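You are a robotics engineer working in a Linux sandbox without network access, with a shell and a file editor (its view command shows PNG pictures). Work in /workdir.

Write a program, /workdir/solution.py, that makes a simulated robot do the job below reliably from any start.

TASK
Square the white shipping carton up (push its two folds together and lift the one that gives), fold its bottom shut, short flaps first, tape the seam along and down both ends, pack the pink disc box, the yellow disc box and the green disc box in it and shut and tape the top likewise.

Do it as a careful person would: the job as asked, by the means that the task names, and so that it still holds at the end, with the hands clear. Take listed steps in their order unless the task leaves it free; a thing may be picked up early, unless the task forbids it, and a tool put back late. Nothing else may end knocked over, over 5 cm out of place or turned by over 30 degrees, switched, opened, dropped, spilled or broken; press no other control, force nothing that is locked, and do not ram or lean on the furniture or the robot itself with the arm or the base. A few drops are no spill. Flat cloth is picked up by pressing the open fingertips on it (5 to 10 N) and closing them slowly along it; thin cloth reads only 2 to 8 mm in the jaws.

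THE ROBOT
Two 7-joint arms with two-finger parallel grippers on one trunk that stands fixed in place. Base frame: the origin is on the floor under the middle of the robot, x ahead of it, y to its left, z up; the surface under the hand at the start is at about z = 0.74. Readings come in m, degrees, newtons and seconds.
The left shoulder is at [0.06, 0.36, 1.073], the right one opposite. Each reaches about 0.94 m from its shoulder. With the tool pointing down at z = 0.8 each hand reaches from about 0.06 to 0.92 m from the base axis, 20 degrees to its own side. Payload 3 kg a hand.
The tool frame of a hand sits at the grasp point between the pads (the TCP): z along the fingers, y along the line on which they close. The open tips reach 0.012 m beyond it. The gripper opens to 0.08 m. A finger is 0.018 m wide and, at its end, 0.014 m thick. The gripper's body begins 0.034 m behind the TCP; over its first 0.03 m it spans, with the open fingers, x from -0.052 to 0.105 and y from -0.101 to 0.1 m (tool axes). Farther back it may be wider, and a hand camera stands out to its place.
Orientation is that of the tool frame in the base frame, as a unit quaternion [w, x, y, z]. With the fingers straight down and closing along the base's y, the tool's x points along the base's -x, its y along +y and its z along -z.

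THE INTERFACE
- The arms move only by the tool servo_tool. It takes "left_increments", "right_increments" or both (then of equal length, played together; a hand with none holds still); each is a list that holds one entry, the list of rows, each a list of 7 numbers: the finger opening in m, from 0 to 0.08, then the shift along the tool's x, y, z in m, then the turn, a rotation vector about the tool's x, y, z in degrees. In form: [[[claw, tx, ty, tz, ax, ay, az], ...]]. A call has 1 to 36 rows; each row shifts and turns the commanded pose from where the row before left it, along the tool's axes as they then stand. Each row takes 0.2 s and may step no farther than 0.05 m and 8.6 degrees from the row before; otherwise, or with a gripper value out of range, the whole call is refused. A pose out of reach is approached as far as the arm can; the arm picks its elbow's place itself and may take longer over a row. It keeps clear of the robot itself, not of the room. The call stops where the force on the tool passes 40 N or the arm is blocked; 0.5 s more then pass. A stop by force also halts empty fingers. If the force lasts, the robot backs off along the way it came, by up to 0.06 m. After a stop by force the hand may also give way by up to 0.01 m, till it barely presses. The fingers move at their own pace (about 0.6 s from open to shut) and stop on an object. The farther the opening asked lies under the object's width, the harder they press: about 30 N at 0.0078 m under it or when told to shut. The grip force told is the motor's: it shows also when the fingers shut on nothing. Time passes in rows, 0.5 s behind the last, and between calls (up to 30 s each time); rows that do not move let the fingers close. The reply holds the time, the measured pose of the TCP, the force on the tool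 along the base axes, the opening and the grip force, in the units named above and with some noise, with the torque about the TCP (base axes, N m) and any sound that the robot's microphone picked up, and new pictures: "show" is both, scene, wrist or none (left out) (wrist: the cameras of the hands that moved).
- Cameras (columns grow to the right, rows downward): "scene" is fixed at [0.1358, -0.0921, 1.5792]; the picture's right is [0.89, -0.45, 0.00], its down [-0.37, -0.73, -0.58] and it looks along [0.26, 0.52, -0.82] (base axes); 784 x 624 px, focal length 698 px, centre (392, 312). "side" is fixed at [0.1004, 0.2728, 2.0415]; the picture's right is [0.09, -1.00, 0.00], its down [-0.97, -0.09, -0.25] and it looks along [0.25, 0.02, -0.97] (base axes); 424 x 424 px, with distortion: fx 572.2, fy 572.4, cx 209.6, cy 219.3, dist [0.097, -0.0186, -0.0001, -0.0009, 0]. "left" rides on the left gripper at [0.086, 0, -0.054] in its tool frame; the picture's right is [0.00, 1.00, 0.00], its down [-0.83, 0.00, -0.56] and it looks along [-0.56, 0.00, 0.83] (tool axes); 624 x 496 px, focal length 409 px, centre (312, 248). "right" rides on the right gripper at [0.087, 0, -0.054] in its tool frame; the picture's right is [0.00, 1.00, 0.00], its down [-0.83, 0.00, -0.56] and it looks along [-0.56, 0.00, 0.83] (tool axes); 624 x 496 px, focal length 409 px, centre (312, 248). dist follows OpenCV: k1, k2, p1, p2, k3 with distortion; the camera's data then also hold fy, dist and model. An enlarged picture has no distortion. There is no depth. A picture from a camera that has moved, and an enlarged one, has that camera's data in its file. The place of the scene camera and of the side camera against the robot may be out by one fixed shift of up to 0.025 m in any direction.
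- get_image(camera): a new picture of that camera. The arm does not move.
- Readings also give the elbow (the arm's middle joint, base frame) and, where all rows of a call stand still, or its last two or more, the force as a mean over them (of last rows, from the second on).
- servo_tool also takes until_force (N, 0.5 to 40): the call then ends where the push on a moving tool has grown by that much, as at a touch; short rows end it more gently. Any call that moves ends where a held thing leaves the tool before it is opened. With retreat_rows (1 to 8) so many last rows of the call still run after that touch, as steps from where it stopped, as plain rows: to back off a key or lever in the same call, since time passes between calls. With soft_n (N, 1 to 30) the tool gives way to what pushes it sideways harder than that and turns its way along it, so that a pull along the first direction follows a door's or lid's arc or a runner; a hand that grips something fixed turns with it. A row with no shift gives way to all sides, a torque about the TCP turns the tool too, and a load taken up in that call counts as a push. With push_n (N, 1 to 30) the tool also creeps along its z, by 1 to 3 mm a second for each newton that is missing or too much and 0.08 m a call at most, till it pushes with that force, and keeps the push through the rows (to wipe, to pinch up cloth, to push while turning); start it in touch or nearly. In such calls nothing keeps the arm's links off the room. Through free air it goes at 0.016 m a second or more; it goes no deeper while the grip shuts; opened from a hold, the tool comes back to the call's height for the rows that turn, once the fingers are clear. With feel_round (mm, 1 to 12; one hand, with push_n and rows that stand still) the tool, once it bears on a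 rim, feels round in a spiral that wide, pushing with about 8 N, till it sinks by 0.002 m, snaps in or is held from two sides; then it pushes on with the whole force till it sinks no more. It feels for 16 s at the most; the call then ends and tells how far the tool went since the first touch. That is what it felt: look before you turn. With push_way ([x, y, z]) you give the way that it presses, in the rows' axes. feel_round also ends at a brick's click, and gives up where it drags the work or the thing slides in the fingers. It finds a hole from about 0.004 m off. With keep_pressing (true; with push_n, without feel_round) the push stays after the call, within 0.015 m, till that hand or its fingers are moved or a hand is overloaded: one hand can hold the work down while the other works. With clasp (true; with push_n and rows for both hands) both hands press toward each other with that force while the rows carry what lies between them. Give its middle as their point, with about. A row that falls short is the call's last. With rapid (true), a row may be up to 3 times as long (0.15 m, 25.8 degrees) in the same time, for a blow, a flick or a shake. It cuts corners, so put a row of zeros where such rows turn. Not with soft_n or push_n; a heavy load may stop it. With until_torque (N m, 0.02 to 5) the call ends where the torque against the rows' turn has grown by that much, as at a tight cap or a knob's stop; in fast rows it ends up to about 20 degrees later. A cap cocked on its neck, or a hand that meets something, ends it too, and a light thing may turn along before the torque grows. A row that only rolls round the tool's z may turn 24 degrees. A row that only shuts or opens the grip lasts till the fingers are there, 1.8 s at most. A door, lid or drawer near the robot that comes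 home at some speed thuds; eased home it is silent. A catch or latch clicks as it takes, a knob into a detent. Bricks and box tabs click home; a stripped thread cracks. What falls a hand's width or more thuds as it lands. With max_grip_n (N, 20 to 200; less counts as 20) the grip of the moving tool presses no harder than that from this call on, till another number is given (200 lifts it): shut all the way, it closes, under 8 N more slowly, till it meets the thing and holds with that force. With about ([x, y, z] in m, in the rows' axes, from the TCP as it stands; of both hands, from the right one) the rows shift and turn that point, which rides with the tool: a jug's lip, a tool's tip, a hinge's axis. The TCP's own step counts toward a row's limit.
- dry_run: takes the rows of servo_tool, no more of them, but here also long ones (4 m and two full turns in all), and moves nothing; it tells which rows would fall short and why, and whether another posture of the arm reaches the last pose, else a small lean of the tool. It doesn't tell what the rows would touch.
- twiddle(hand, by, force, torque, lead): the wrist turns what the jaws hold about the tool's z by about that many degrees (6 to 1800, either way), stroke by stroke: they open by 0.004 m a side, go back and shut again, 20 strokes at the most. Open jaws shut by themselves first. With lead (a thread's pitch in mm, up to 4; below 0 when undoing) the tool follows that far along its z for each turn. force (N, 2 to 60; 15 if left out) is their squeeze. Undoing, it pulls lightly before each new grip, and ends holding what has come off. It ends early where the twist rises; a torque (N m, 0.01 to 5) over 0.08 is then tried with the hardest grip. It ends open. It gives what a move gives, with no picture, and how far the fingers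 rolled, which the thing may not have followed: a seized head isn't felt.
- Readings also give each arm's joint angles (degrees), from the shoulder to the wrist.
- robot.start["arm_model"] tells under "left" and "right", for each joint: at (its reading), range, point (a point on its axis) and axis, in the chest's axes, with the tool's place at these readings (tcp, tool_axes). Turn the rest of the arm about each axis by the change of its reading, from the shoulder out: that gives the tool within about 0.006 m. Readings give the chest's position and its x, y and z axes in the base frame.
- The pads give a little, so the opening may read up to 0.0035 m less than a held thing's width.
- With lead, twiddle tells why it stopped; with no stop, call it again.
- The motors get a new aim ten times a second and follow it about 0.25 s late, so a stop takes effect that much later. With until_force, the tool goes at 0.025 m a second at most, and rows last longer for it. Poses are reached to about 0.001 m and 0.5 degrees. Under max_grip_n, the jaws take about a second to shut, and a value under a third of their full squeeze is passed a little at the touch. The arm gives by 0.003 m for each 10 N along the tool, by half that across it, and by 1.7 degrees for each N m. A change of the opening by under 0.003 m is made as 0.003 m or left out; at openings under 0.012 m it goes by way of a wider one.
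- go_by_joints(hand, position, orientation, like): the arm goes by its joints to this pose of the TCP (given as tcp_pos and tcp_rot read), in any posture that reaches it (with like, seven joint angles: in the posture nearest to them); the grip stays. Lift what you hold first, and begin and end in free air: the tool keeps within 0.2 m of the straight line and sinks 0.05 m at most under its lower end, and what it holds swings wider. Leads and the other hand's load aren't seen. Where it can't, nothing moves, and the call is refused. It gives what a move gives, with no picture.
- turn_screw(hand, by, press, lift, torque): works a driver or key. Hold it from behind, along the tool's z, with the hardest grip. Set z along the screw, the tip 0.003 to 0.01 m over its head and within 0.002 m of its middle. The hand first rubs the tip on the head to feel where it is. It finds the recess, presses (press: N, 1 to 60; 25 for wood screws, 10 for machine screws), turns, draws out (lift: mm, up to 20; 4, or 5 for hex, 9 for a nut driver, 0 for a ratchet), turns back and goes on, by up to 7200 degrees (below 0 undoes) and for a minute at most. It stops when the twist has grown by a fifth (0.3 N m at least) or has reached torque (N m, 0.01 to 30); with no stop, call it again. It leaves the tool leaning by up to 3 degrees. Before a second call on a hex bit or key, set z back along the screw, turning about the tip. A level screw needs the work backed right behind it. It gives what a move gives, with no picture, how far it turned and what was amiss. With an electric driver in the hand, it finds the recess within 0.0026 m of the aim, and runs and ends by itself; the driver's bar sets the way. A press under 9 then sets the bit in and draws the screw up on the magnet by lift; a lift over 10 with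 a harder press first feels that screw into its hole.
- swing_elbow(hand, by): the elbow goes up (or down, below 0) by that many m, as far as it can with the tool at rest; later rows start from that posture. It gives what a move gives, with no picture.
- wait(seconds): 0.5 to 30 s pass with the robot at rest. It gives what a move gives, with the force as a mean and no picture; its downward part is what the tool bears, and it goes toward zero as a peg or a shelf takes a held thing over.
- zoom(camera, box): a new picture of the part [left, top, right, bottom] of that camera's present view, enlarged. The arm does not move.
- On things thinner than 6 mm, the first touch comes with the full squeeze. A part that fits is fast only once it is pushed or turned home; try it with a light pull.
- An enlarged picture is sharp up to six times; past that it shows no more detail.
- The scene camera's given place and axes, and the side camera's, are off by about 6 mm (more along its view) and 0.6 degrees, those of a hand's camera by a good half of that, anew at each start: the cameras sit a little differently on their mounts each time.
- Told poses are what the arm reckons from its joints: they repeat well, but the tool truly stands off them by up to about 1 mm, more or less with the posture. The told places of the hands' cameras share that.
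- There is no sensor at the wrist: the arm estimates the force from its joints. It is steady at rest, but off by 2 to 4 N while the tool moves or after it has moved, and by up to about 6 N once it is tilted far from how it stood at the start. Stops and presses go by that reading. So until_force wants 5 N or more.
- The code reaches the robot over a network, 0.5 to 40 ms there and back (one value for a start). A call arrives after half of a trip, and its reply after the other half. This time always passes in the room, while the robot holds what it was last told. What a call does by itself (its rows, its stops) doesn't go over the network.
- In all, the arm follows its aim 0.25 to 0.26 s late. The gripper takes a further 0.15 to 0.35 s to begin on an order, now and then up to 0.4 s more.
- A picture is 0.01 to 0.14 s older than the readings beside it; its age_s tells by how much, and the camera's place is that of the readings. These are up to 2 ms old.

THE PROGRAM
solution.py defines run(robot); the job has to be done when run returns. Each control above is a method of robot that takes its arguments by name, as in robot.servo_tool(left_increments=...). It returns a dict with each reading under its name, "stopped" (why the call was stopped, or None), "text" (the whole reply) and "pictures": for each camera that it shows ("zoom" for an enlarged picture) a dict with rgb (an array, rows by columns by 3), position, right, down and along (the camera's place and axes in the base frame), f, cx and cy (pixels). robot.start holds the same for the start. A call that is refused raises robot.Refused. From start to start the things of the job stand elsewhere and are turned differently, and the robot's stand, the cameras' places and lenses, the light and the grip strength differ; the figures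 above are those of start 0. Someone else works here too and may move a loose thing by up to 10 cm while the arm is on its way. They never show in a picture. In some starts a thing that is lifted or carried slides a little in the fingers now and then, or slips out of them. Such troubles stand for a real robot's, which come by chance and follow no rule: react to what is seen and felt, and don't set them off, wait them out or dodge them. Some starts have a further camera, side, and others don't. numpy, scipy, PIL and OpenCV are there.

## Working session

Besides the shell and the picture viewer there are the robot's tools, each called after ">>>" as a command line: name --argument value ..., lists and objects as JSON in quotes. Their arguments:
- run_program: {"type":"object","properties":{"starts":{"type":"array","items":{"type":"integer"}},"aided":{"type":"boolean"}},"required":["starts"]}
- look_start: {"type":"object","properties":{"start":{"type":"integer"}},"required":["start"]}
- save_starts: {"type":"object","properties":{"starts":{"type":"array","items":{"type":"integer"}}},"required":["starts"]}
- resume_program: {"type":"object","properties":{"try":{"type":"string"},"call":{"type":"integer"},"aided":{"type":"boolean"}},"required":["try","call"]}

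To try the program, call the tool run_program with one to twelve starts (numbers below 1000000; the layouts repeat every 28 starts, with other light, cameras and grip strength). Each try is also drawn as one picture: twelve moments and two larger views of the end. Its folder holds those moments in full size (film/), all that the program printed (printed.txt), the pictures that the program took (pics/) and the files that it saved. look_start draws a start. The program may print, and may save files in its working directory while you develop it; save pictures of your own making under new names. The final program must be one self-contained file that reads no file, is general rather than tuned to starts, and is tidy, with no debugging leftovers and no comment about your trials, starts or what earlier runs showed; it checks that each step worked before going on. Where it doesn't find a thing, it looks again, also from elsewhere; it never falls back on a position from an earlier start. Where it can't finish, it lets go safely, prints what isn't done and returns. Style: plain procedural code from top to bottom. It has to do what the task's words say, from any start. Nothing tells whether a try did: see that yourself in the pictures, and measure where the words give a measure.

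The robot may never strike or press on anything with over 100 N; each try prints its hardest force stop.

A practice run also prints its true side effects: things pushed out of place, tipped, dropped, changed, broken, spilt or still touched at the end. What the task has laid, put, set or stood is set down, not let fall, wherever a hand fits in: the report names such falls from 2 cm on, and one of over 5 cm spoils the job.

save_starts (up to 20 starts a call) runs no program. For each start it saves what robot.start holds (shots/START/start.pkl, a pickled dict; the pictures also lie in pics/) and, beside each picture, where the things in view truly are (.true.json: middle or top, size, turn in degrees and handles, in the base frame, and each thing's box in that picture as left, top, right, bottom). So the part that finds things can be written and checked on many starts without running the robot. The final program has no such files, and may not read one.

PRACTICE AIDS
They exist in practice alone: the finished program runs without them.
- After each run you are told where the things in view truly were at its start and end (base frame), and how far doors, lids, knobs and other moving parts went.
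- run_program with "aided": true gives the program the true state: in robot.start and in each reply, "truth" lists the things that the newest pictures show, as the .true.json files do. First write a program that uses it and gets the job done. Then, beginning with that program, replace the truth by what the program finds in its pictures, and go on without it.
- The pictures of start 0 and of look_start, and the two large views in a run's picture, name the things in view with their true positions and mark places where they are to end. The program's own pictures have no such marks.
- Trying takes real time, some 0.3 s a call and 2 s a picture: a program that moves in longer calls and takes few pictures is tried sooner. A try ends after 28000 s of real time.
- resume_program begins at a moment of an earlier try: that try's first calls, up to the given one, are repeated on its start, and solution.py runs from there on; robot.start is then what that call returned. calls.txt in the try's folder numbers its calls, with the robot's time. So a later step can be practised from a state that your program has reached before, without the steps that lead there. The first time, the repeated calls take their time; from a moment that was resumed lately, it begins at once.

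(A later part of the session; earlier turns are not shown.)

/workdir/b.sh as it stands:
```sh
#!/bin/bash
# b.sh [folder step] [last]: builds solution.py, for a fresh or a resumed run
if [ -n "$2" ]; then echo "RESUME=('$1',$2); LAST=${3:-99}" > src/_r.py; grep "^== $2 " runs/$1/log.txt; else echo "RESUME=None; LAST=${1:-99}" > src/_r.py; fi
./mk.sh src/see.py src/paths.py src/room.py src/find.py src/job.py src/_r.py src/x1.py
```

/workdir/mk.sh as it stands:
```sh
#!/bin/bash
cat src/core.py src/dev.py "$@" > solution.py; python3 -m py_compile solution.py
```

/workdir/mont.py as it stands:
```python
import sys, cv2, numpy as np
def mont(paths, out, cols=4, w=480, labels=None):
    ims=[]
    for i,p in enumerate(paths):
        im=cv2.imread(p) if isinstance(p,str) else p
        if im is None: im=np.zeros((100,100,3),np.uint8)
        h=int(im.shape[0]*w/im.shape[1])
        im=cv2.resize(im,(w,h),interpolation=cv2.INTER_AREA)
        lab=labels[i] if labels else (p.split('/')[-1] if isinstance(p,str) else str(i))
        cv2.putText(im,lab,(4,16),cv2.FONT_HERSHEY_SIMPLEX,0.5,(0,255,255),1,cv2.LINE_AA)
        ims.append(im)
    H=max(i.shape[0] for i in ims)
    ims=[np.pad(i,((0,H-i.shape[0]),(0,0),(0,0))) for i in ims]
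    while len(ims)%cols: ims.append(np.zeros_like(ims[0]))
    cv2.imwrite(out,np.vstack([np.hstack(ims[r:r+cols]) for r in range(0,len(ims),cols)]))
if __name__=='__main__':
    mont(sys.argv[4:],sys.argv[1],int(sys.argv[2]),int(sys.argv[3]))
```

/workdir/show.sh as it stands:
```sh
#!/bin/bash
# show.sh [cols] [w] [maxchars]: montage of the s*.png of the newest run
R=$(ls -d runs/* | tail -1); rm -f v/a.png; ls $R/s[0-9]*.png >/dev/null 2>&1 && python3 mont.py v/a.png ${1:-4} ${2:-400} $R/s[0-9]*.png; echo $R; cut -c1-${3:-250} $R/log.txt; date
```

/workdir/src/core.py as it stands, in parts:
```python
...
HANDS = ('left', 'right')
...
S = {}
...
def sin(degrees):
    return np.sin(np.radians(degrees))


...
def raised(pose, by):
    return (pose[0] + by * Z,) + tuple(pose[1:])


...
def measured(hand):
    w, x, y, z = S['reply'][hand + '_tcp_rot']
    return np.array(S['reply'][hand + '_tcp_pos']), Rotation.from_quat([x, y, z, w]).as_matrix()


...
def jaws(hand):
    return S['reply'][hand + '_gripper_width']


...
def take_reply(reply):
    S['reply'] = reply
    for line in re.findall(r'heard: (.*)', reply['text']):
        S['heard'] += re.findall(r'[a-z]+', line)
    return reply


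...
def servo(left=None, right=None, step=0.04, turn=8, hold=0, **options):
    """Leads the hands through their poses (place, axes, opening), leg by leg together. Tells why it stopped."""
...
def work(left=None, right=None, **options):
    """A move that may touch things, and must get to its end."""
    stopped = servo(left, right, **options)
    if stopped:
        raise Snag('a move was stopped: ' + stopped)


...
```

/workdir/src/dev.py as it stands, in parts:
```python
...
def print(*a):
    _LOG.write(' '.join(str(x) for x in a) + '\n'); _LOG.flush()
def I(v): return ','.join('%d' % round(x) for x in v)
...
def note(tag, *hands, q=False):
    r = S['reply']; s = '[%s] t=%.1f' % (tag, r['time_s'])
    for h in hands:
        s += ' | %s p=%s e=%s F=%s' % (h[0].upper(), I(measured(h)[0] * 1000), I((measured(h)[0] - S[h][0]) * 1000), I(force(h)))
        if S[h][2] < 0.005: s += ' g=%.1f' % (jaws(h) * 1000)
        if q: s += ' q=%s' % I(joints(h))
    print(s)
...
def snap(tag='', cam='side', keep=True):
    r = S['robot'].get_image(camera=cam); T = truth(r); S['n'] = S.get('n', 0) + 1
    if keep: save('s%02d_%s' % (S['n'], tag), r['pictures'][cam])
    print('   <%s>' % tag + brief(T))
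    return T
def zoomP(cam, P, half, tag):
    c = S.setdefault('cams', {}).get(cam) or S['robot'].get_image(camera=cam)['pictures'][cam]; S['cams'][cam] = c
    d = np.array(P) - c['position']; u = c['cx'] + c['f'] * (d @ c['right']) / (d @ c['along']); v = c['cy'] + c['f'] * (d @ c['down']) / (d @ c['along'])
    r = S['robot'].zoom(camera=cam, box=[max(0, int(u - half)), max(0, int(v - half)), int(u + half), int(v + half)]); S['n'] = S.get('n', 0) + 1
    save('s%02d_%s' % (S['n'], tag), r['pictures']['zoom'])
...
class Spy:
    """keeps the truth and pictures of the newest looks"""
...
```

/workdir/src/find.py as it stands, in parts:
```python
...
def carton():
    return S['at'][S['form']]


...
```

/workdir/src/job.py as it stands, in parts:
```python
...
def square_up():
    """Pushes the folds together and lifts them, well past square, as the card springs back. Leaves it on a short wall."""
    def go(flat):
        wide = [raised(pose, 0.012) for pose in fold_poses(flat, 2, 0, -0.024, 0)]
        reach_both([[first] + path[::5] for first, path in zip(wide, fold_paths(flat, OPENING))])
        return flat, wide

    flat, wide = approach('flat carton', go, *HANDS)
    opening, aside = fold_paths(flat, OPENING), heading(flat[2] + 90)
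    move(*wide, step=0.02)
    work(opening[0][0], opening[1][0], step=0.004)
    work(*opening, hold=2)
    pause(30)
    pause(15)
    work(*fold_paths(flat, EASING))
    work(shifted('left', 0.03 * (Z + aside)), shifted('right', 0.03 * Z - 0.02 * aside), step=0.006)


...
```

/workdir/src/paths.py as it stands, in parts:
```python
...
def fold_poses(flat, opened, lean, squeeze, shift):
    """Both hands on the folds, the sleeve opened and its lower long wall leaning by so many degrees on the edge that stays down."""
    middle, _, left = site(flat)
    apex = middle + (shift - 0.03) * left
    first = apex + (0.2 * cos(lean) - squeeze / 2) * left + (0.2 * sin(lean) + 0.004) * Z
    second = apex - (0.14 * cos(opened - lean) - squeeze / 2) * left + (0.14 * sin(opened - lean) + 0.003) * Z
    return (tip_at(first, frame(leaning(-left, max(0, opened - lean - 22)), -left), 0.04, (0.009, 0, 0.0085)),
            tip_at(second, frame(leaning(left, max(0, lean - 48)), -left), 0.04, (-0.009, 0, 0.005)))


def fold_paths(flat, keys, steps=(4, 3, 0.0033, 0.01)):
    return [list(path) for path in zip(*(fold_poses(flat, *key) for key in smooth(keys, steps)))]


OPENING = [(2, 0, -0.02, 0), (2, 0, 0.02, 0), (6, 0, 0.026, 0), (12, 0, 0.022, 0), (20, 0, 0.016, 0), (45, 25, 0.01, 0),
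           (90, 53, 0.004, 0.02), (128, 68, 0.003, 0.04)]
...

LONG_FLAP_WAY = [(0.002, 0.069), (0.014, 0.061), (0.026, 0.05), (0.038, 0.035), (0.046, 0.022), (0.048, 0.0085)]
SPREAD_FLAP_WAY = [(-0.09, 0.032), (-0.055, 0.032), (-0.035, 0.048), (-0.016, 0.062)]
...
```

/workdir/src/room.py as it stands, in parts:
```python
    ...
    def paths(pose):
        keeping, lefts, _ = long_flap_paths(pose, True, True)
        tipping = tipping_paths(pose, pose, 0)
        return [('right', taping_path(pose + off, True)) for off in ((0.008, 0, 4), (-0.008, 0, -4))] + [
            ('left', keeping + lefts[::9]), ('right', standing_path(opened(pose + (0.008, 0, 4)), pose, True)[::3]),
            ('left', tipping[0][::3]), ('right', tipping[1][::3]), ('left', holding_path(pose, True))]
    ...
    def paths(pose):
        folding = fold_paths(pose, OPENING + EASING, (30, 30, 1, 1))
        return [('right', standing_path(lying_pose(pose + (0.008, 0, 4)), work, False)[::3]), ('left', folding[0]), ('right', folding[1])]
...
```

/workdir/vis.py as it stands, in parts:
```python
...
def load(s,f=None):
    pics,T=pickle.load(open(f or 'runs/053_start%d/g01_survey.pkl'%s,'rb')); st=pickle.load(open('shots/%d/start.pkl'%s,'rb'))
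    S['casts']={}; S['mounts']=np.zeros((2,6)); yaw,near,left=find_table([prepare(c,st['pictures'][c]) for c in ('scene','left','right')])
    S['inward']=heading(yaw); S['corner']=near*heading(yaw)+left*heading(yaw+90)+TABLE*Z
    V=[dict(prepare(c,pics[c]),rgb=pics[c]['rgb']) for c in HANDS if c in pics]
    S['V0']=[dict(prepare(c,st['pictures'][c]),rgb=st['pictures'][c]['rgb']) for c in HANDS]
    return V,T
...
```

```bash
cd /workdir; cat src/dev.py src/x1.py src/x2.py t5.py; ls runs | tail -8; ls old; df -h /workdir | tail -1
```

```text
import pickle, time, builtins
_LOG = open('log.txt', 'w')
def print(*a):
    _LOG.write(' '.join(str(x) for x in a) + '\n'); _LOG.flush()
def I(v): return ','.join('%d' % round(x) for x in v)
KNOWN = ('time_s', 'left_', 'right_', 'chest', 'left joints allow', 'right joints allow', 'stops so far', 'hardest press', 'force stops')
def trace(hands):
    r = S['reply']; S['calls'] = S.get('calls', 0) + 1
    for l in r['text'].split('\n'):
        if l and not l.startswith(KNOWN) and not (l.startswith('heard') and 'rip' in l) and 'as much as was asked' not in l: print('     !! t=%.1f' % r['time_s'], l[:130])
def trace_plan(hand, rank, byj, track):
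    off = np.abs(track[0] - joints(hand)).max()
    if S.get('plans', 1) and (rank > 1.5 or off > 10 or S.get('plans') == 2 and rank > 0.6): print('   reach', hand, 'rank %.1f' % rank, 'J' if byj else 's', I(track[0]), '->', I(track[-1]), '| now ' + I(joints(hand)) if off > 10 else '')
def note(tag, *hands, q=False):
    r = S['reply']; s = '[%s] t=%.1f' % (tag, r['time_s'])
    for h in hands:
        s += ' | %s p=%s e=%s F=%s' % (h[0].upper(), I(measured(h)[0] * 1000), I((measured(h)[0] - S[h][0]) * 1000), I(force(h)))
        if S[h][2] < 0.005: s += ' g=%.1f' % (jaws(h) * 1000)
        if q: s += ' q=%s' % I(joints(h))
    print(s)
def save(name, pic):
    cv2.imwrite(name + '.png', pic['rgb'][:, :, ::-1]); pickle.dump(pic, open(name + '.pkl', 'wb'))
def truth(r):
    T = {}
    for t in r.get('truth') or []:
        n = t['name'].replace('white shipping carton', 'C').strip()
        if n == 'disc box': T.setdefault('boxes', []).append(t)
        else: T[n] = t
    return T
def brief(T):
    s = ''
    for k, t in T.items():
        if k != 'boxes' and 'now' in t and abs(t['now']) > 1.5 and k not in ('C back wall',) and not (k == 'C left wall' and 'C right wall' in T): s += ' %s=%.0f' % (''.join(w[0] for w in k.split()[1:]), t['now'])
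    for k in S.get('watch', ('C',)):
        for t in (T.get(k, []) if k == 'boxes' else [T[k]] if k in T else []):
            s += ' | %s %s yaw %d tilt %s' % (k[:3], I(np.array(t.get('centre', t.get('top'))) * 1000), t.get('yaw'), t.get('tilt'))
    return s
def snap(tag='', cam='side', keep=True):
    r = S['robot'].get_image(camera=cam); T = truth(r); S['n'] = S.get('n', 0) + 1
    if keep: save('s%02d_%s' % (S['n'], tag), r['pictures'][cam])
    print('   <%s>' % tag + brief(T))
    return T
def zoomP(cam, P, half, tag):
    c = S.setdefault('cams', {}).get(cam) or S['robot'].get_image(camera=cam)['pictures'][cam]; S['cams'][cam] = c
    d = np.array(P) - c['position']; u = c['cx'] + c['f'] * (d @ c['right']) / (d @ c['along']); v = c['cy'] + c['f'] * (d @ c['down']) / (d @ c['along'])
    r = S['robot'].zoom(camera=cam, box=[max(0, int(u - half)), max(0, int(v - half)), int(u + half), int(v + half)]); S['n'] = S.get('n', 0) + 1
    save('s%02d_%s' % (S['n'], tag), r['pictures']['zoom'])
def resume(robot, start=22):
    s0 = pickle.load(open('/workdir/shots/%d/start.pkl' % start, 'rb'))
    for k in ('arm_model', 'chest position'): robot.start.setdefault(k, s0[k])
    begin(robot)
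    for h in HANDS:
        if robot.start[h + '_finger_force'] > 10: S[h] = S[h][:2] + (0.0,)
def true_pose(name, T, guess):
    if name in COLOURS and T.get('boxes'):
        b = min(T['boxes'], key=lambda b: np.linalg.norm(np.array(b['centre'][:2]) - guess[:2])); return np.r_[b['centre'][:2], b['yaw']]
    if name == 'tape gun' and 'red tape gun' in T: return np.r_[T['red tape gun']['centre'][:2], T['red tape gun']['yaw']]
    if name == 'flat carton' and 'C' in T: c = T['C']; return np.r_[(np.array(c['centre']) + 0.07 * heading(c['yaw']))[:2], c['yaw'] + 90]
    if name.split()[-1] in ('carton', 'sleeve') and 'C' in T and 'C back wall' in T:
        a, b = np.array(T['C']['centre']), np.array(T['C back wall']['centre']); return np.r_[(a + b)[:2] / 2, T['C']['yaw'] if abs(a[2] - b[2]) < .01 and T['C'].get('tilt', 0) % 180 < 45 or 1 else 0]
def judge(name, pose, share, tag='see'):
    T = S.get('T', {}); t = true_pose(name, T, pose); K = np.r_[1e3, 1e3, np.ones(len(pose) - 2)]
    if not S.get('mute'): print('  %s %s %s q%.2f' % (tag, ''.join(w[:4] for w in name.split()), I(pose * K), share), '' if t is None else 'err ' + I(np.r_[(pose[:2] - t[:2]) * 1e3, wrap(pose[2] - t[2], 90)]))
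class Spy:
    """keeps the truth and pictures of the newest looks"""
    def __init__(s, robot): s.r = robot; s.last = None
    def __getattr__(s, k):
        f = getattr(s.r, k)
        if k in ('start', 'Refused'): return f
        def g(**a):
            r = f(**a); S['ncalls'] = S.get('ncalls', 0) + 1
            if k == 'get_image':
                if s.last != k: S['T'] = {}; S['g'] = S.get('g', 0) + 1; S['pics'] = {}
                t = truth(r); t['boxes'] = S['T'].get('boxes', []) + t.get('boxes', []); S['T'].update(t); S['pics'].update(r['pictures'])
                if not S.get('offline'): pickle.dump((S['pics'], S['T'], {k: S.get(k) for k in KEEP}), open('g%02d.pkl' % S['g'], 'wb'))
            s.last = k
            return r
        return g
KEEP = ('at', 'mounts', 'casts', 'inward', 'corner', 'wall', 'work', 'form', 'held')
def mark(k, words):
    print('== %d %s t=%.0f call=%d g=%d cpu=%.0f' % (k, words, S['reply']['time_s'], S.get('ncalls', 0), S.get('g', 0), time.process_time()))
    if not S.get('offline'): pickle.dump({n: v for n, v in S.items() if n not in ('robot', 'reply', 'pics', 'gaps', 'cams', 'views')}, open('state%02d.pkl' % k, 'wb'))
def trouble():
    if 'log' in S: print(S.pop('log'))
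    snap('snag', 'scene'); note('snag', 'left', 'right', q=True)


def run(robot):
    first = 0
    if RESUME:
        folder, first = RESUME
        S.update(pickle.load(open('/workdir/runs/%s/state%02d.pkl' % (folder, first), 'rb'))); S['robot'] = Spy(robot); take_reply(robot.start)
    else: begin(Spy(robot))
    for k, step in enumerate(STEPS):
        if k < first: continue
        if k > LAST: return
        mark(k, step[0])
        if not carry_out(*step):
            print('FAILED', step[0]); return
    park(*HANDS); print('DONE t=%.0f' % S['reply']['time_s'])
def restore(robot, folder, k):
    S.update(pickle.load(open('/workdir/runs/%s/state%02d.pkl' % (folder, k), 'rb'))); S['robot'] = Spy(robot); take_reply(robot.start)
def run(robot):
    restore(robot,'060_start6',5)
    pose=carton(); keeping, lefts, rights = long_flap_paths(pose, False, False)
    reach_both((keeping[:1] + keeping + [lefts[0], lefts[-1]], rights[:1] + rights[-1:] * 5))
    move(raised(keeping[0], 0.056), rights[0], step=0.02); note('free','left','right')
    work(left=keeping[0], step=0.006, hold=2); note('keep','left','right'); S['watch']=('C',)
    P=placed(.2*Z,pose); zoomP('scene',P,110,'keep')
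    for k,p in enumerate(rights[1:5]):
        work(right=p,step=0.005,hold=2); note('r%d'%k,'left','right'); snap('r',keep=False); zoomP('scene',P,110,'r')
import os; os.environ['OMP_NUM_THREADS']='1'; os.environ['OPENBLAS_NUM_THREADS']='1'
os.system('./b.sh')
from geo import *
from lay import things
import pickle,time,sys
from multiprocessing import Pool
def setup(s):
    f=fresh(s); st=f.start; S['casts']={}; S['mounts']=np.zeros((2,6))
    V=[prepare(c,st['pictures'][c]) for c in ('scene','left','right')]
    yaw,near,left=find_table(V); S['inward']=heading(yaw); S['corner']=near*heading(yaw)+left*heading(yaw+90)+TABLE*Z; S['wall']=(heading(yaw+90),left+.012)
    T,B=things(s); A=S['at']={c:np.r_[b['centre'][:2],b['yaw']] for c,b in zip(COLOURS,B)}; A['wall']=np.r_[S['corner'][:2],yaw]
    sh,sp=SHAPES['leaflet'],SPOTS['leaflet']; A['leaflet']=best_fit(V[1:],sh,search(V,sp,table_places(.013,.3,.65),yaw+np.arange(-25,26,5)))
    if s<12:
        pics,_=pickle.load(open('runs/053_start%d/g01_survey.pkl'%s,'rb')); A['leaflet']=spot('leaflet',None,[prepare(c,pics[c]) for c in HANDS])[0]
    if s==19: A['leaflet']=np.array([.8,.2,0])
    g=T.get('red tape gun'); sh,sp=SHAPES['tape gun'],SPOTS['tape gun']
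    A['tape gun']=np.r_[g['centre'][:2],g['yaw']] if g else best_fit(V[1:],sh,search(V,sp,table_places(.013),yaw+np.arange(-40,41,5)))
    c=T['white shipping carton']; A['flat carton']=np.r_[(np.array(c['centre'])+0.07*heading(c['yaw']))[:2],c['yaw']+90]
    return f
def job(s):
    setup(s); t=time.time(); A=S['at']; K=[1e3,1e3,1]; o='%2d'%s
    try:
        w=choose_work_place(); o+=' | work %s %s %.0fs'%(I(w*K),S['dbg'],time.time()-t); t=time.time()
        p=choose_flat_place(A['flat carton'],w); o+=' | flat %s>%s %s %.0fs'%(I(A['flat carton']*K),I(p*K),S['dbg'],time.time()-t)
        return o,dict(A,work=w,target=p)
    except Snag as e: return o+' none',dict(A)
if __name__=='__main__':
    L=[int(a) for a in sys.argv[1:]] or range(28)
    R=[]
    with Pool(2) as P:
        for r in P.imap(job,L,1): R.append(r); print(r[0],flush=True)
    pickle.dump({s:r[1] for s,r in zip(L,R)},open('v/places.pkl','wb'))
056_start6
057_start6
058_start6
059_start17
059_start6
060_start17
060_start6
061_start6
job1.py
mk.sh
off.py
see1.py
src1
/dev/vda        252G  2.8G   79G   4% /
```

```bash
cd /workdir; cut -c1-220 runs/060_start6/log.txt | tail -50; cat runs/061_start6/log.txt; ls runs/061_start6; grep -n -A6 "== 5" runs/057_start6/log.txt | cut -c1-200; cat old/job1.py | grep -n -i -A25 "def fold_long"
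```

```text
   route left 454,127,10 451,123,10 451,123,0 448,120,0
  again flatcart 453,126,10 q0.65 
  see flatcart 450,120,-9 q0.66 
     truth 
   route left 450,120,-9 449,120,-9 449,120,-5 448,120,0
  again flatcart 450,120,-10 q0.64 
  see flatcart 448,120,0 q0.66 err -1,-1,0
     truth  | C 449,191,741 yaw -90 tilt 0
== 2 square the carton up t=124 call=64 g=9 cpu=34
  again flatcart 447,119,0 q0.62 
     !! t=140.8 stopped in row 4 (left hand): the force on the tool passed its limit at 40 N (the readings are from after the stop); the commanded
SNAG Trouble while trying to square the carton up: a move was stopped: stopped in row 4 (left hand): the force on the tool passed its limit at 40 N (the readings are from after the stop); the commanded pose is now the me
   <snag> rw=2
[snag] t=140.8 | L p=447,310,753 e=0,0,0 F=0,-1,1 q=11,22,-2,154,6,4,93 | R p=449,-70,754 e=0,0,0 F=-2,2,1 q=34,28,2,137,-4,15,-50
  see flatcart 449,119,0 q0.65 err 0,-2,0
     truth  | C 449,191,741 yaw -90 tilt 0
SNAG not done square the carton up
  again flatcart 448,120,0 q0.63 
  see lyinslee 448,168,0,16,-4,0,5,0 q0.64 err 0,-1,0
     truth  lw=73 | C 448,241,838 yaw -90 tilt 73
== 3 stand it bottom up t=246 call=101 g=14 cpu=39
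  again lyinslee 448,166,0,17,-3,0,0,0 q0.55 err 0,-3,0
  see stanslee 490,109,6,2,-1,0,-1,-2 q0.51 err 1,-3,0
     truth  rw=88 | C 485,184,860 yaw -174 tilt 90
== 4 fold the short bottom flaps t=280 call=118 g=16 cpu=41
  again stanslee 490,112,6,2,-2,0,0,0 q0.48 err 1,-1,0
[shorts] t=295.1 | L p=542,125,913 e=2,0,1 F=2,1,5 g=0.0 | R p=441,94,913 e=0,1,1 F=-5,0,4 g=0.0
  see stanslee 492,109,10,-1,64,65,-3,0 q0.57 err 0,-3,0
     flaps -1,65,65,-3,0
     truth  rbf=65 lbf=65 rw=91 | C 478,182,860 yaw -170 tilt 90
== 5 fold the long bottom flaps t=325 call=132 g=18 cpu=43
  again stanslee 492,110,10,-1,63,64,-2,0 q0.57 err 0,-2,0
[longs] t=351.4 | L p=490,140,930 e=3,-1,7 F=-3,2,23 | R p=497,78,923 e=-1,0,-1 F=-3,0,-2
  see stanslee 481,162,10,1,65,65,2,5 q0.55 err 1,-2,0
     flaps 1,65,65,2,5
     truth  rbf=68 bbf=5 lbf=65 rw=89 | C 469,234,860 yaw -170 tilt 90
SNAG not done fold the long bottom flaps
  again stanslee 481,161,10,1,63,67,0,6 q0.54 err 0,-2,0
[longs] t=408.8 | L p=476,193,930 e=0,0,7 F=-4,2,22 | R p=486,130,922 e=-1,0,-2 F=-2,2,-2
  see stanslee 473,214,11,1,72,66,5,6 q0.54 err 1,-3,0
     flaps 1,72,66,5,6
     truth  fbf=6 rbf=65 bbf=4 lbf=72 rw=89 ftf=3 | C 460,287,860 yaw -169 tilt 90
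SNAG not done fold the long bottom flaps
  again stanslee 472,215,11,1,70,64,4,5 q0.54 err 0,-2,0
[longs] t=465.9 | L p=468,246,929 e=1,1,6 F=-3,2,20 | R p=479,182,924 e=0,0,1 F=-2,2,-1
  see stanslee 461,268,11,1,72,66,7,4 q0.58 err 0,-1,0
     flaps 1,72,66,7,4
     truth  bbf=4 fbf=6 rbf=65 lbf=72 rw=89 ftf=4 | C 448,339,860 yaw -169 tilt 90
SNAG not done fold the long bottom flaps
FAILED fold the long bottom flaps
[free] t=330.8 | L p=486,146,971 e=1,0,-1 F=1,-1,-1 | R p=511,2,987 e=-1,1,-1 F=-2,2,-1
[keep] t=333.7 | L p=487,145,916 e=1,-1,0 F=-1,-2,1 | R p=511,2,987 e=-1,1,-1 F=-2,1,-1
[r0] t=336.1 | L p=487,146,916 e=1,-1,0 F=-2,-2,1 | R p=505,32,987 e=0,-1,-1 F=-2,0,-1
   <r> bbf=3 lbf=95 rbf=96 rw=91 | C 478,182,860 yaw -170 tilt 90
[r1] t=337.6 | L p=487,146,916 e=1,-1,0 F=-1,-2,1 | R p=504,44,983 e=0,0,4 F=-2,0,10
   <r> bbf=14 lbf=95 rbf=96 rw=91 | C 478,182,860 yaw -170 tilt 90
[r2] t=339.4 | L p=486,147,916 e=1,0,0 F=-2,1,2 | R p=502,55,969 e=0,-1,0 F=-2,-3,1
   <r> bbf=24 lbf=96 rbf=96 rw=91 ftf=5 | C 477,188,860 yaw -170 tilt 90
[r3] t=341.1 | L p=486,146,916 e=1,-1,0 F=-2,0,2 | R p=500,68,955 e=0,0,2 F=-1,0,4
   <r> bbf=43 lbf=95 rbf=96 rw=91 ftf=5 | C 477,187,860 yaw -170 tilt 90
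calls.txt
film
film.png
g19.pkl
g20.pkl
g21.pkl
g22.pkl
g23.pkl
log.txt
pics
printed.txt
s02_keep.pkl
s02_keep.png
s04_r.pkl
s04_r.png
s06_r.pkl
s06_r.png
s08_r.pkl
s08_r.png
s10_r.pkl
s10_r.png
solution.py
34:== 5 fold the long bottom flaps t=244 call=82 g=11 cpu=35
35-  again cart 496,100,11,-2,63,64,-2,-1 q0.54 err -1,-1,0
36-[A] t=259.6 | L p=490,137,917 e=2,0,1 F=1,-4,3 | R p=501,70,928 e=-1,2,1 F=-2,5,4
37-[B] t=269.7 | L p=491,132,926 e=2,1,3 F=-1,2,8 | R p=501,69,926 e=-1,0,3 F=-4,1,9
38-  see cart 494,105,12,-1,76,72,52,53 q0.62 err 0,-1,1
39-  flaps cart 494,105,12,-1,77,73,52,53 q0.61 err 0,-1,1
40-     truth  fbf=52 bbf=52 rbf=87 lbf=87 rw=90 | C 479,176,860 yaw -169 tilt 90
104:def fold_long_flaps(rim, ahead, spread):
105-    """The left hand keeps the short flaps down till the right long flap lies on them, and then folds the left one."""
106-    left = np.cross(Z, ahead)
107-    keeping = tip_at(rim + 0.038 * left - 0.006 * Z, frame(-Z, left), 0.08)
108-    way = (SPREAD_FLAP_WAY if spread else LONG_FLAP_WAY[:1]) + LONG_FLAP_WAY[1:]
109-    lefts, rights = ([long_flap_pose(rim, inward, *at) for at in way] for inward in (-left, left))
110-    crossing = [raised(keeping, 0.1), long_flap_pose(rim, -left, way[0][0], 0.11)]
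111-    reach_both(([keeping] * 2 + crossing + [lefts[0], lefts[-1]], rights[:1] + rights[-1:] * 5))
112-    move(raised(keeping, 0.056), rights[0], step=0.02)
113-    work(left=keeping, step=0.006, hold=2)
114-    note('keep','left'); snap('keep','side')
115-    work(right=rights, step=0.005)
116-    note('A','left','right'); snap('A','side')
117-    work(left=crossing + lefts[:1], step=0.02)
118-    work(left=lefts, step=0.005)
119-    work(raised(lefts[-1], -0.0035), raised(rights[-1], -0.0035), hold=2)
120-    note('B','left','right'); snap('B','side')
121-    pause(20)
122-    work(lefts[:-7:-1], rights[:-7:-1], step=0.01)
123-    work(shifted('left', 0.02 * (left + Z)), shifted('right', 0.02 * (Z - left)), step=0.01)
124-    park('right', 'left')
125-
126-
127-# ---------------------------------------------------------------- taping
128-
129-ROLLER = np.array([0.141, -0.0505, 0.0])
```

```bash
cd /workdir; ./show.sh 3 520 10 >/dev/null; cat runs/060_start6/calls.txt | sed -n '133,150p' | cut -c1-260
```

```text
133 328.3 s servo_tool
134 330.5 s servo_tool
135 330.5 s get_image
136 330.5 s get_image
137 332.7 s servo_tool
138 335.6 s servo_tool
139 341.3 s servo_tool
140 344.6 s servo_tool
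141 350.3 s servo_tool
142 351.4 s servo_tool
143 371.9 s wait
144 374.7 s servo_tool
145 375.8 s servo_tool
146 377.0 s servo_tool
147 379.2 s servo_tool
148 381.3 s servo_tool
149 382.2 s servo_tool
150 382.3 s get_image
```

View /workdir/v/a.png

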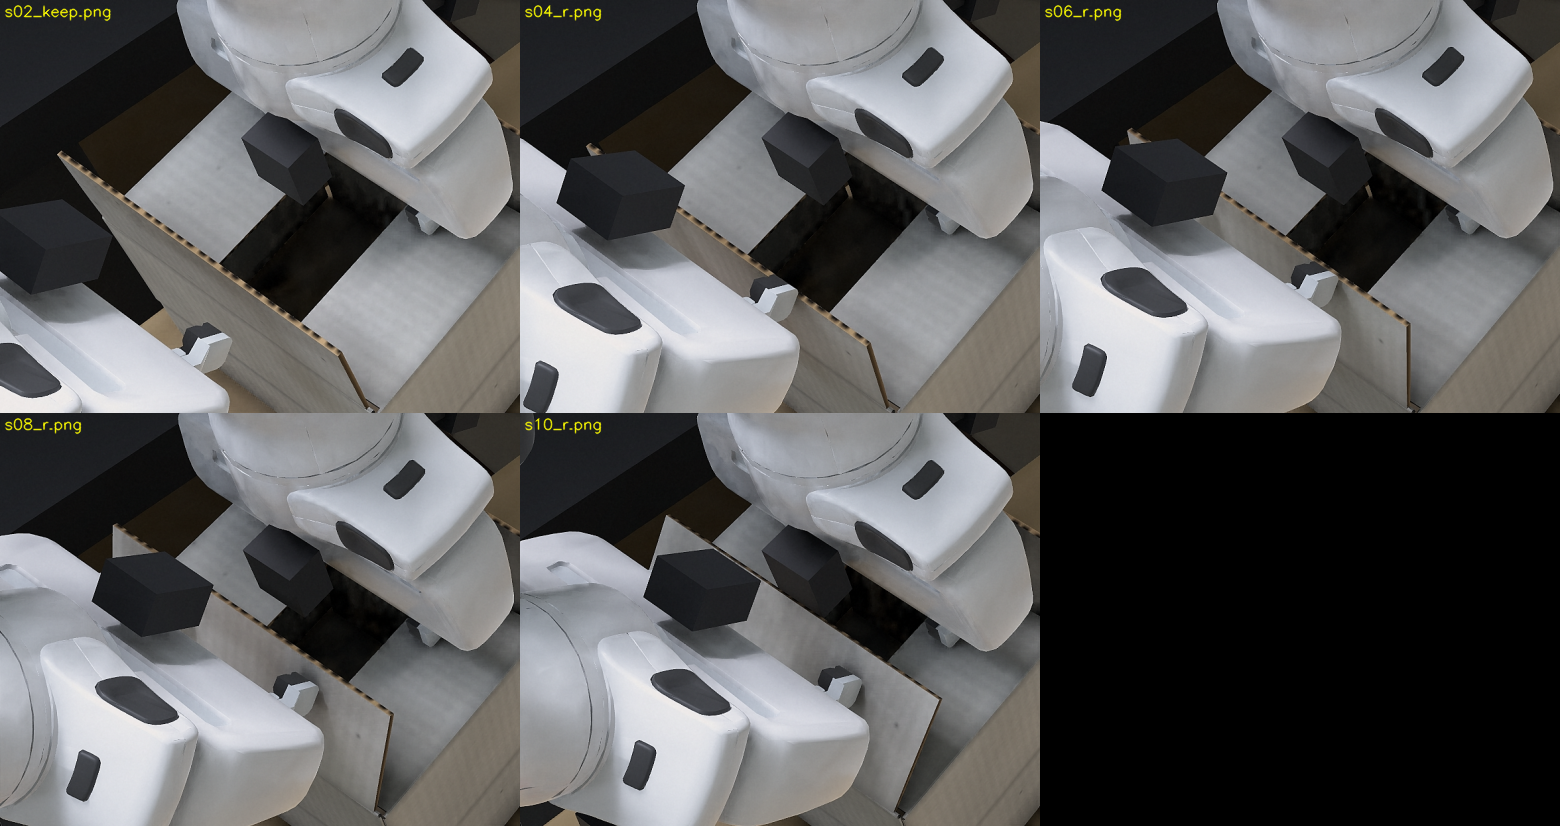

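```bash
cd /workdir; sed -n '64,76p' runs/060_start6/calls.txt; grep -n -i "press\|force" runs/060_start6/printed.txt | head; python3 - <<'E'
import pickle,numpy as np
s=pickle.load(open('shots/6/start.pkl','rb')); print(s['arm_model']['left']['range'])
E
cat > src/x2.py <<'E'
def restore(robot, folder, k):
    S.update(pickle.load(open('/workdir/runs/%s/state%02d.pkl' % (folder, k), 'rb'))); S['robot'] = Spy(robot); take_reply(robot.start)
    for h in HANDS: S[h] = measured(h) + (0.0 if robot.start[h + '_finger_force'] > 10 else round(min(jaws(h), 0.08), 3),)
def run(robot):
    restore(robot,'060_start6',2)
    note('at','left','right',q=True)
    o=fold_paths(carton(),OPENING)
    print(I(o[0][0][0]*1e3),I(o[1][0][0]*1e3))
    for h in (0.009,0.006,0.004,0.003,0.002,0.001,0):
        st=servo(raised(o[0][0],h),raised(o[1][0],h),step=0.002,hold=2); note('h%.0f'%(h*1e3),'left','right',q=True)
        if st: break
    zoomP('scene',o[0][0][0],80,'L'); snap('all','scene')
E
./mk.sh src/see.py src/paths.py src/room.py src/find.py src/job.py src/x2.py
```

```text
64 123.8 s get_image
65 130.8 s go_by_joints
66 132.0 s servo_tool
67 134.3 s servo_tool
68 134.3 s get_image
69 134.3 s get_image
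70 138.3 s servo_tool
71 139.2 s servo_tool
72 140.8 s servo_tool
73 140.8 s get_image
74 142.5 s servo_tool
75 144.2 s servo_tool
76 148.9 s servo_tool
[[-164.0, 164.0], [-99.0, 99.0], [-164.0, 164.0], [6.0, 174.0], [-164.0, 164.0], [-33.0, 179.0], [-209.0, 119.0]]
```

>>> resume_program --try "060_start6" --call 71 --aided true

```text
start 6: the program ran to its end; ended at 148 s after 10 calls; force stops 0; side effects: none; picture: runs/062_start6/film.png
truly, at the start (base frame, m): white shipping carton middle [0.515, 0.251, 0.741], turned -8.0 degrees; disc box middle [0.685, 0.446, 0.778], turned -130.0 degrees; white shipping carton inside top [0.509, 0.206, 0.813], turned -8.0 degrees; disc box middle [0.575, 0.428, 0.778], turned -130.0 degrees; disc box middle [0.475, 0.501, 0.778], turned -166.0 degrees; white shipping carton left top flap middle [0.497, 0.336, 0.747], turned to 0.0 degrees (shut 90.0, open 0.0); white shipping carton left wall middle [0.485, 0.255, 0.747], turned to 2.0 degrees (shut 90.0, open 0.0); white shipping carton front top flap middle [0.527, 0.335, 0.742], turned to 0.0 degrees (shut 90.0, open 0.0); white shipping carton left bottom flap middle [0.473, 0.174, 0.747], turned to 0.0 degrees (shut 90.0, open 0.0); white shipping carton front bottom flap middle [0.503, 0.166, 0.741], turned to 0.0 degrees (shut 90.0, open 0.0); red tape gun middle [0.626, -0.115, 0.769], turned 23.0 degrees; white shipping carton back bottom flap middle [0.641, 0.146, 0.75], turned to 0.0 degrees (shut 90.0, open 0.0); white shipping carton right bottom flap middle [0.671, 0.145, 0.744], turned to -0.0 degrees (shut 90.0, open 0.0); white shipping carton back wall middle [0.653, 0.231, 0.75], turned to 178.0 degrees (shut 90.0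, open 0.0); white shipping carton right wall middle [0.683, 0.226, 0.744], turned to 2.0 degrees (shut 90.0, open 0.0); white shipping carton back top flap middle [0.666, 0.315, 0.75], turned to 0.0 degrees (shut 90.0, open 0.0)
truly, at the end (base frame, m): white shipping carton middle [0.449, 0.191, 0.741], turned -90.0 degrees; disc box middle [0.685, 0.446, 0.778], turned -130.0 degrees; white shipping carton inside top [0.404, 0.191, 0.813], turned -90.0 degrees; disc box middle [0.575, 0.428, 0.778], turned -130.0 degrees; disc box middle [0.475, 0.501, 0.778], turned -166.0 degrees; white shipping carton left wall middle [0.449, 0.221, 0.747], turned to 2.0 degrees (shut 90.0, open 0.0); white shipping carton right wall middle [0.448, 0.021, 0.744], turned to 2.0 degrees (shut 90.0, open 0.0); white shipping carton left bottom flap middle [0.367, 0.222, 0.747], turned to 0.0 degrees (shut 90.0, open 0.0); white shipping carton back wall middle [0.448, 0.051, 0.75], turned to 178.0 degrees (shut 90.0, open 0.0); white shipping carton left top flap middle [0.531, 0.221, 0.747], turned to 0.0 degrees (shut 90.0, open 0.0); white shipping carton right top flap middle [0.53, 0.021, 0.744], turned to 0.0 degrees (shut 90.0, open 0.0); white shipping carton right bottom flap middle [0.366, 0.021, 0.744], turned to 0.0 degrees (shut 90.0, open 0.0); white shipping carton front bottom flap middle [0.363, 0.191, 0.742], turned to 0.2 degrees (shut 90.0, open 0.0); white shipping carton front top flap middle [0.534, 0.191, 0.742], turned to 0.1 degrees (shut 90.0, open 0.0); white shipping carton back top flap middle [0.534, 0.051, 0.75], turned to 0.0 degrees (shut 90.0, open 0.0); white shipping carton back bottom flap middle [0.363, 0.052, 0.75], turned to 0.1 degrees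 (shut 90.0, open 0.0)
truly, parts that move: white shipping carton left top flap turns from 90 (shut) to 0 (open) degrees: 0 at the start, 0 to 0 on the way, 0 at the end; white shipping carton left wall turns from 90 (shut) to 0 (open) degrees: 2 at the start, 2 to 2 on the way, 2 at the end; white shipping carton front top flap turns from 90 (shut) to 0 (open) degrees: 0 at the start, 0 to 0.1 on the way, 0.1 at the end; white shipping carton left bottom flap turns from 90 (shut) to 0 (open) degrees: 0 at the start, 0 to 0 on the way, 0 at the end; white shipping carton front bottom flap turns from 90 (shut) to 0 (open) degrees: 0 at the start, 0 to 0.2 on the way, 0.2 at the end; white shipping carton back bottom flap turns from 90 (shut) to 0 (open) degrees: 0 at the start, 0 to 0.1 on the way, 0.1 at the end; white shipping carton right bottom flap turns from 90 (shut) to 0 (open) degrees: -0 at the start, -0 to -0 on the way, 0 at the end; white shipping carton back wall turns from 90 (shut) to 0 (open) degrees: 178 at the start, 178 to 178 on the way, 178 at the end
```

```bash
cd /workdir; ./show.sh 2 600 250
```

```text
runs/062_start6
[at] t=139.2 | L p=447,311,764 e=0,0,0 F=-2,-1,-1 q=11,19,-3,155,6,6,93 | R p=448,-71,766 e=0,0,0 F=0,0,-1 q=34,26,2,138,-4,16,-51
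448,309,752 448,-69,753
[h9] t=140.7 | L p=448,308,761 e=0,0,0 F=-1,0,0 q=10,20,-2,154,6,6,93 | R p=448,-70,762 e=1,0,0 F=-2,2,0 q=34,27,2,138,-4,16,-50
[h6] t=142.1 | L p=449,308,758 e=0,0,0 F=-1,0,0 q=10,20,-1,154,6,5,93 | R p=449,-69,758 e=1,0,0 F=-2,1,0 q=34,28,2,138,-4,15,-50
[h4] t=143.2 | L p=449,309,756 e=1,0,0 F=-1,-1,-1 q=10,21,-1,154,6,5,93 | R p=449,-69,757 e=1,0,0 F=-2,1,0 q=34,28,2,137,-4,15,-50
[h3] t=144.3 | L p=449,309,755 e=0,0,0 F=0,-2,-2 q=10,21,-1,154,6,5,93 | R p=449,-69,756 e=1,0,0 F=-2,1,0 q=34,28,2,137,-4,15,-50
[h2] t=145.4 | L p=449,308,755 e=1,0,0 F=1,-1,-1 q=10,21,-1,154,6,5,93 | R p=449,-69,755 e=1,0,0 F=-2,1,0 q=34,28,2,137,-4,15,-50
[h1] t=146.5 | L p=449,308,754 e=0,0,0 F=0,-1,0 q=10,21,-1,154,6,5,93 | R p=449,-69,754 e=1,0,0 F=-2,1,0 q=34,28,2,137,-4,15,-50
[h0] t=147.6 | L p=449,308,753 e=1,0,0 F=-1,-1,-1 q=10,22,-1,154,6,5,92 | R p=449,-69,753 e=1,0,0 F=-1,1,0 q=34,28,2,137,-4,15,-50
   <all> lw=2 | C 449,191,741 yaw -90 tilt 0
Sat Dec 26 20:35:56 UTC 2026
```

```bash
cd /workdir; python3 - <<'E'
import re
p='src/paths.py'; s=open(p).read()
s=s.replace("LONG_FLAP_WAY = [(0.002, 0.069), (0.014, 0.061), (0.026, 0.05), (0.038, 0.035), (0.046, 0.022), (0.048, 0.0085)]",
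"LONG_FLAP_WAY = [(0, 0.0695), (0.0176, 0.0657), (0.0338, 0.0585), (0.0467, 0.0467), (0.051, 0.032), (0.05, 0.018), (0.048, 0.0085)]")
s=s.replace("(0.2 * sin(lean) + 0.004) * Z","(0.2 * sin(lean) + 0.0047) * Z")
open(p,'w').write(s)
p='src/job.py'; s=open(p).read()
s=s.replace("""    work(opening[0][0], opening[1][0], step=0.004)
""","""    work(*(raised(path[0], 0.004) for path in opening), step=0.004)
    work(opening[0][0], opening[1][0], step=0.001)
""")
s=s.replace("""    work(right=rights, step=0.005)
""","""    work(right=rights, step=0.004)
    note('A', 'left', 'right')
""").replace("work(left=lefts, step=0.005)","work(left=lefts, step=0.004)").replace("work(lefts[:-7:-1], rights[:-7:-1], step=0.01)","work(*([*path[:-4:-1], (path[-4][0] + 0.02 * out,) + path[-4][1:]] for path, out in ((lefts, aside), (rights, -aside))), step=0.01)")
open(p,'w').write(s)
E
./b.sh 060_start6 5
```

```text
== 5 fold the long bottom flaps t=325 call=132 g=18 cpu=43
```

```bash
cd /workdir; python3 - <<'E'
p='src/job.py'; s=open(p).read()
s=s.replace("work(*([*path[:-4:-1], (path[-4][0] + 0.02 * out,) + path[-4][1:]] for path, out in ((lefts, aside), (rights, -aside))), step=0.01)","work(lefts[:-7:-1], rights[:-7:-1], step=0.01)")
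open(p,'w').write(s)
E
./b.sh 060_start6 5
```

```text
== 5 fold the long bottom flaps t=325 call=132 g=18 cpu=43
```

>>> resume_program --try "060_start6" --call 132 --aided true

```text
start 6: the program ran to its end; ended at 828 s after 220 calls; force stops 0; side effects: none; picture: runs/063_start6/film.png
truly, at the start (base frame, m): white shipping carton middle [0.515, 0.251, 0.741], turned -8.0 degrees; disc box middle [0.685, 0.446, 0.778], turned -130.0 degrees; white shipping carton inside top [0.509, 0.206, 0.813], turned -8.0 degrees; disc box middle [0.575, 0.428, 0.778], turned -130.0 degrees; disc box middle [0.475, 0.501, 0.778], turned -166.0 degrees; white shipping carton left top flap middle [0.497, 0.336, 0.747], turned to 0.0 degrees (shut 90.0, open 0.0); white shipping carton left wall middle [0.485, 0.255, 0.747], turned to 2.0 degrees (shut 90.0, open 0.0); white shipping carton front top flap middle [0.527, 0.335, 0.742], turned to 0.0 degrees (shut 90.0, open 0.0); white shipping carton left bottom flap middle [0.473, 0.174, 0.747], turned to 0.0 degrees (shut 90.0, open 0.0); white shipping carton front bottom flap middle [0.503, 0.166, 0.741], turned to 0.0 degrees (shut 90.0, open 0.0); red tape gun middle [0.626, -0.115, 0.769], turned 23.0 degrees; white shipping carton back bottom flap middle [0.641, 0.146, 0.75], turned to 0.0 degrees (shut 90.0, open 0.0); white shipping carton right bottom flap middle [0.671, 0.145, 0.744], turned to -0.0 degrees (shut 90.0, open 0.0); white shipping carton back wall middle [0.653, 0.231, 0.75], turned to 178.0 degrees (shut 90.0, open 0.0); white shipping carton right wall middle [0.683, 0.226, 0.744], turned to 2.0 degrees (shut 90.0, open 0.0); white shipping carton back top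 flap middle [0.666, 0.315, 0.75], turned to 0.0 degrees (shut 90.0, open 0.0)
truly, at the end (base frame, m): white shipping carton middle [0.48, 0.181, 0.86], turned -168.0 degrees; disc box middle [0.685, 0.446, 0.778], turned -130.0 degrees; white shipping carton inside top [0.495, 0.111, 0.905], turned -168.0 degrees; disc box middle [0.575, 0.428, 0.778], turned -130.0 degrees; disc box middle [0.475, 0.501, 0.778], turned -166.0 degrees; white shipping carton front bottom flap middle [0.488, 0.147, 0.91], turned to 90.3 degrees (shut 90.0, open 0.0); white shipping carton back bottom flap middle [0.502, 0.076, 0.91], turned to 90.2 degrees (shut 90.0, open 0.0); white shipping carton right bottom flap middle [0.43, 0.098, 0.907], turned to 90.0 degrees (shut 90.0, open 0.0); white shipping carton left bottom flap middle [0.559, 0.125, 0.907], turned to 90.0 degrees (shut 90.0, open 0.0); white shipping carton back wall middle [0.509, 0.041, 0.86], turned to 90.3 degrees (shut 90.0, open 0.0); white shipping carton right wall middle [0.395, 0.09, 0.86], turned to 89.7 degrees (shut 90.0, open 0.0); white shipping carton left wall middle [0.594, 0.132, 0.86], turned to 89.7 degrees (shut 90.0, open 0.0); white shipping carton front top flap middle [0.481, 0.18, 0.775], turned to 1.5 degrees (shut 90.0, open 0.0); white shipping carton back top flap middle [0.509, 0.041, 0.775], turned to 0.5 degrees (shut 90.0, open 0.0); white shipping carton right top flap middle [0.396, 0.091, 0.778], turned to 0.8 degrees (shut 90.0, open 0.0)
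truly, parts that move: white shipping carton left top flap turns from 90 (shut) to 0 (open) degrees: 0 at the start, 0 to 0 on the way, 0 at the end; white shipping carton left wall turns from 90 (shut) to 0 (open) degrees: 2 at the start, 2 to 91.1 on the way, 89.7 at the end; white shipping carton front top flap turns from 90 (shut) to 0 (open) degrees: 0 at the start, -0.1 to 2.1 on the way, 1.5 at the end; white shipping carton left bottom flap turns from 90 (shut) to 0 (open) degrees: 0 at the start, 0 to 95.1 on the way, 90 at the end; white shipping carton front bottom flap turns from 90 (shut) to 0 (open) degrees: 0 at the start, -1.5 to 90.3 on the way, 90.3 at the end; white shipping carton back bottom flap turns from 90 (shut) to 0 (open) degrees: 0 at the start, -1.5 to 90.4 on the way, 90.2 at the end; white shipping carton right bottom flap turns from 90 (shut) to 0 (open) degrees: -0 at the start, -0 to 95.7 on the way, 90 at the end; white shipping carton back wall turns from 90 (shut) to 0 (open) degrees: 178 at the start, 88.9 to 178 on the way, 90.3 at the end
```

```bash
cd /workdir; ./show.sh 2 600 250
```

```text
runs/063_start6
== 5 fold the long bottom flaps t=325 call=132 g=18 cpu=0
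  again stanslee 491,109,10,-1,63,65,-2,0 q0.57 err -1,-3,0
[A] t=341.1 | L p=486,145,916 e=1,-2,0 F=-1,-3,1 | R p=496,80,928 e=-2,2,1 F=-2,5,2
[longs] t=353.0 | L p=489,140,926 e=2,-1,3 F=-2,-2,11 | R p=496,80,926 e=-1,2,3 F=-3,2,5
  see stanslee 492,110,11,0,83,80,51,52 q0.64 err 1,-1,0
     flaps -1,85,80,51,52
     truth  fbf=52 bbf=52 rbf=87 lbf=87 rw=90 | C 478,181,860 yaw -169 tilt 90
== 6 tape the bottom t=383 call=150 g=20 cpu=2
  see tapegun 627,-116,22 q0.88 
   reach left rank 2.1 J 17,-20,18,135,7,64,42 -> 83,7,-66,143,77,42,-126 
   reach right rank 1.5 J 2,-1,20,120,1,49,-2 -> -4,-14,50,152,122,66,7 
  again stanslee 494,108,11,-1,87,81,51,53 q0.80 err 3,-3,0
  again tapegun 626,-115,23 q0.71 err 0,0,0
     !! t=497.7 heard: snap
    -121,-48:-2,-6 -120,-48:-1,-6 -118,-48:-1,-6 -116,-48:0,-6 -115,-48:1,-6 -113,-48:2,-6r -112,-3:2,-6r -102,10:0,-4r -85,10:0,0r -60,9:-1,1r -30,9:-1,-1r 0,8:-1,-1r 30,7:0,2rr 60,7:-2,7r 96,8:-2,-1rr 120,3:-3,-7 120,-8:-2,-7 118,-8:-3,-8 117,-8:-3
[down] t=519.6 | R p=601,-146,771 e=0,0,0 F=-2,-1,-4 g=22.0
  see stanslee 492,109,11,0,84,78,66,69 q0.50 err 1,-3,0
     truth  fbf=90 bbf=90 rbf=90 lbf=90 rw=90 ftf=2 | C 478,182,860 yaw -169 tilt 90
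SNAG not done tape the bottom
  see tapegun 628,-116,22 q0.88 
   reach left rank 2.3 J 17,-19,18,135,7,64,43 -> 87,7,-70,143,78,42,-126 
  again stanslee 494,109,11,1,84,78,67,73 q0.55 err 3,-3,0
  again tapegun 627,-115,22 q0.73 err 0,0,-1
     !! t=648.5 heard: snap
    -121,-48:-2,-6 -120,-48:-2,-6 -118,-48:-2,-6 -116,-48:-1,-6 -115,-48:1,-6 -113,-48:1,-6 -112,-48:2,-6r -111,-3:3,-8rr -101,10:-1,1r -85,10:0,1r -60,9:0,2r -30,9:-1,-2r 0,8:-1,-1r 30,8:0,5rr 60,8:0,6r 96,9:0,1rr 120,3:-2,-6 120,-8:-4,-7 118,-8:-3,
[down] t=670.2 | R p=603,-145,770 e=0,0,0 F=-4,1,-2 g=22.0
  see stanslee 494,109,12,0,80,78,67,69 q0.51 err 0,-2,1
     truth  fbf=90 bbf=90 rbf=90 lbf=90 rw=90 | C 480,181,860 yaw -169 tilt 90
SNAG not done tape the bottom
  see tapegun 630,-115,22 q0.89 
   reach left rank 2.3 J 17,-19,18,135,6,64,43 -> 87,8,-71,143,79,42,-126 
  again stanslee 496,109,12,1,79,78,68,71 q0.54 err 2,-2,1
  again tapegun 629,-112,22 q0.69 err 0,2,0
     !! t=795.8 heard: snap
    -121,-48:-2,-7 -120,-48:-2,-6 -118,-48:-1,-6 -116,-48:0,-6 -115,-48:2,-6 -113,-48:3,-6 -112,-48:4,-6r -111,-3:3,-6rr -101,10:1,0r -85,10:-2,0r -60,9:-1,0r -30,9:-1,2r 0,9:-1,-2r 30,8:0,4rr 60,8:0,6r 96,9:-2,1rr 120,3:-3,-6 120,-8:-2,-6 118,-8:-3,
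[down] t=817.5 | R p=602,-142,771 e=0,0,0 F=-1,0,-3 g=22.0
  see stanslee 495,110,12,0,79,79,67,70 q0.51 err 1,-1,0
     truth  fbf=90 bbf=90 rbf=90 lbf=90 rw=90 | C 480,181,860 yaw -168 tilt 90
SNAG not done tape the bottom
FAILED tape the bottom
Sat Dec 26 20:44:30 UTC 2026
```

```bash
cd /workdir; cat gv.py; ls runs/063_start6 | tr '\n' ' '; python3 gv.py 063_start6 26- 
```

```text
"""gv.py folder n [n...]: draws the noted poses into the looks of a run -> v/a.png"""
import sys,os; os.environ['OMP_NUM_THREADS']='1'
from vis import *
for f in ('paths','room'): exec(open('src/%s.py'%f).read())
def getg(folder,n):
    pics,T,K=pickle.load(open('runs/%s/g%02d.pkl'%(folder,n),'rb')); S.update(K)
    return [dict(prepare(c,p),rgb=p['rgb']) for c,p in pics.items() if c in HANDS],T
if __name__=='__main__':
    out=[]
    for n in sys.argv[2:]:
        V,T=getg(sys.argv[1],int(n.rstrip('-')))
        if S.get('form'): SHAPES['carton']=carton_shape(*S['form'])
        out+=draw(V,[] if n.endswith('-') else [(SHAPES[k],p) for k,p in S['at'].items() if k in SHAPES])
    if len(out)%2: out.append(out[0]*0)
    cv2.imwrite('v/a.png',np.vstack([np.hstack(out[i:i+2])[100:] for i in range(0,len(out),2)]))
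calls.txt film film.png g19.pkl g20.pkl g21.pkl g22.pkl g23.pkl g24.pkl g25.pkl g26.pkl g27.pkl g28.pkl g29.pkl g30.pkl g31.pkl g32.pkl g33.pkl g34.pkl g35.pkl log.txt pics printed.txt solution.py state05.pkl state06.pkl Traceback (most recent call last):
  File "/workdir/gv.py", line 12, in <module>
    if S.get('form'): SHAPES['carton']=carton_shape(*S['form'])
                                       ~~~~~~~~~~~~^^^^^^^^^^^^
TypeError: carton_shape() takes 2 positional arguments but 15 were given
```

View /workdir/v/a.png

```text
The path /workdir/v/a.png does not exist. Please provide a valid path.
```

```bash
cd /workdir; sed -i "/SHAPES\['carton'\]/d" gv.py; python3 gv.py 063_start6 25-
```

```text
(no output)
```

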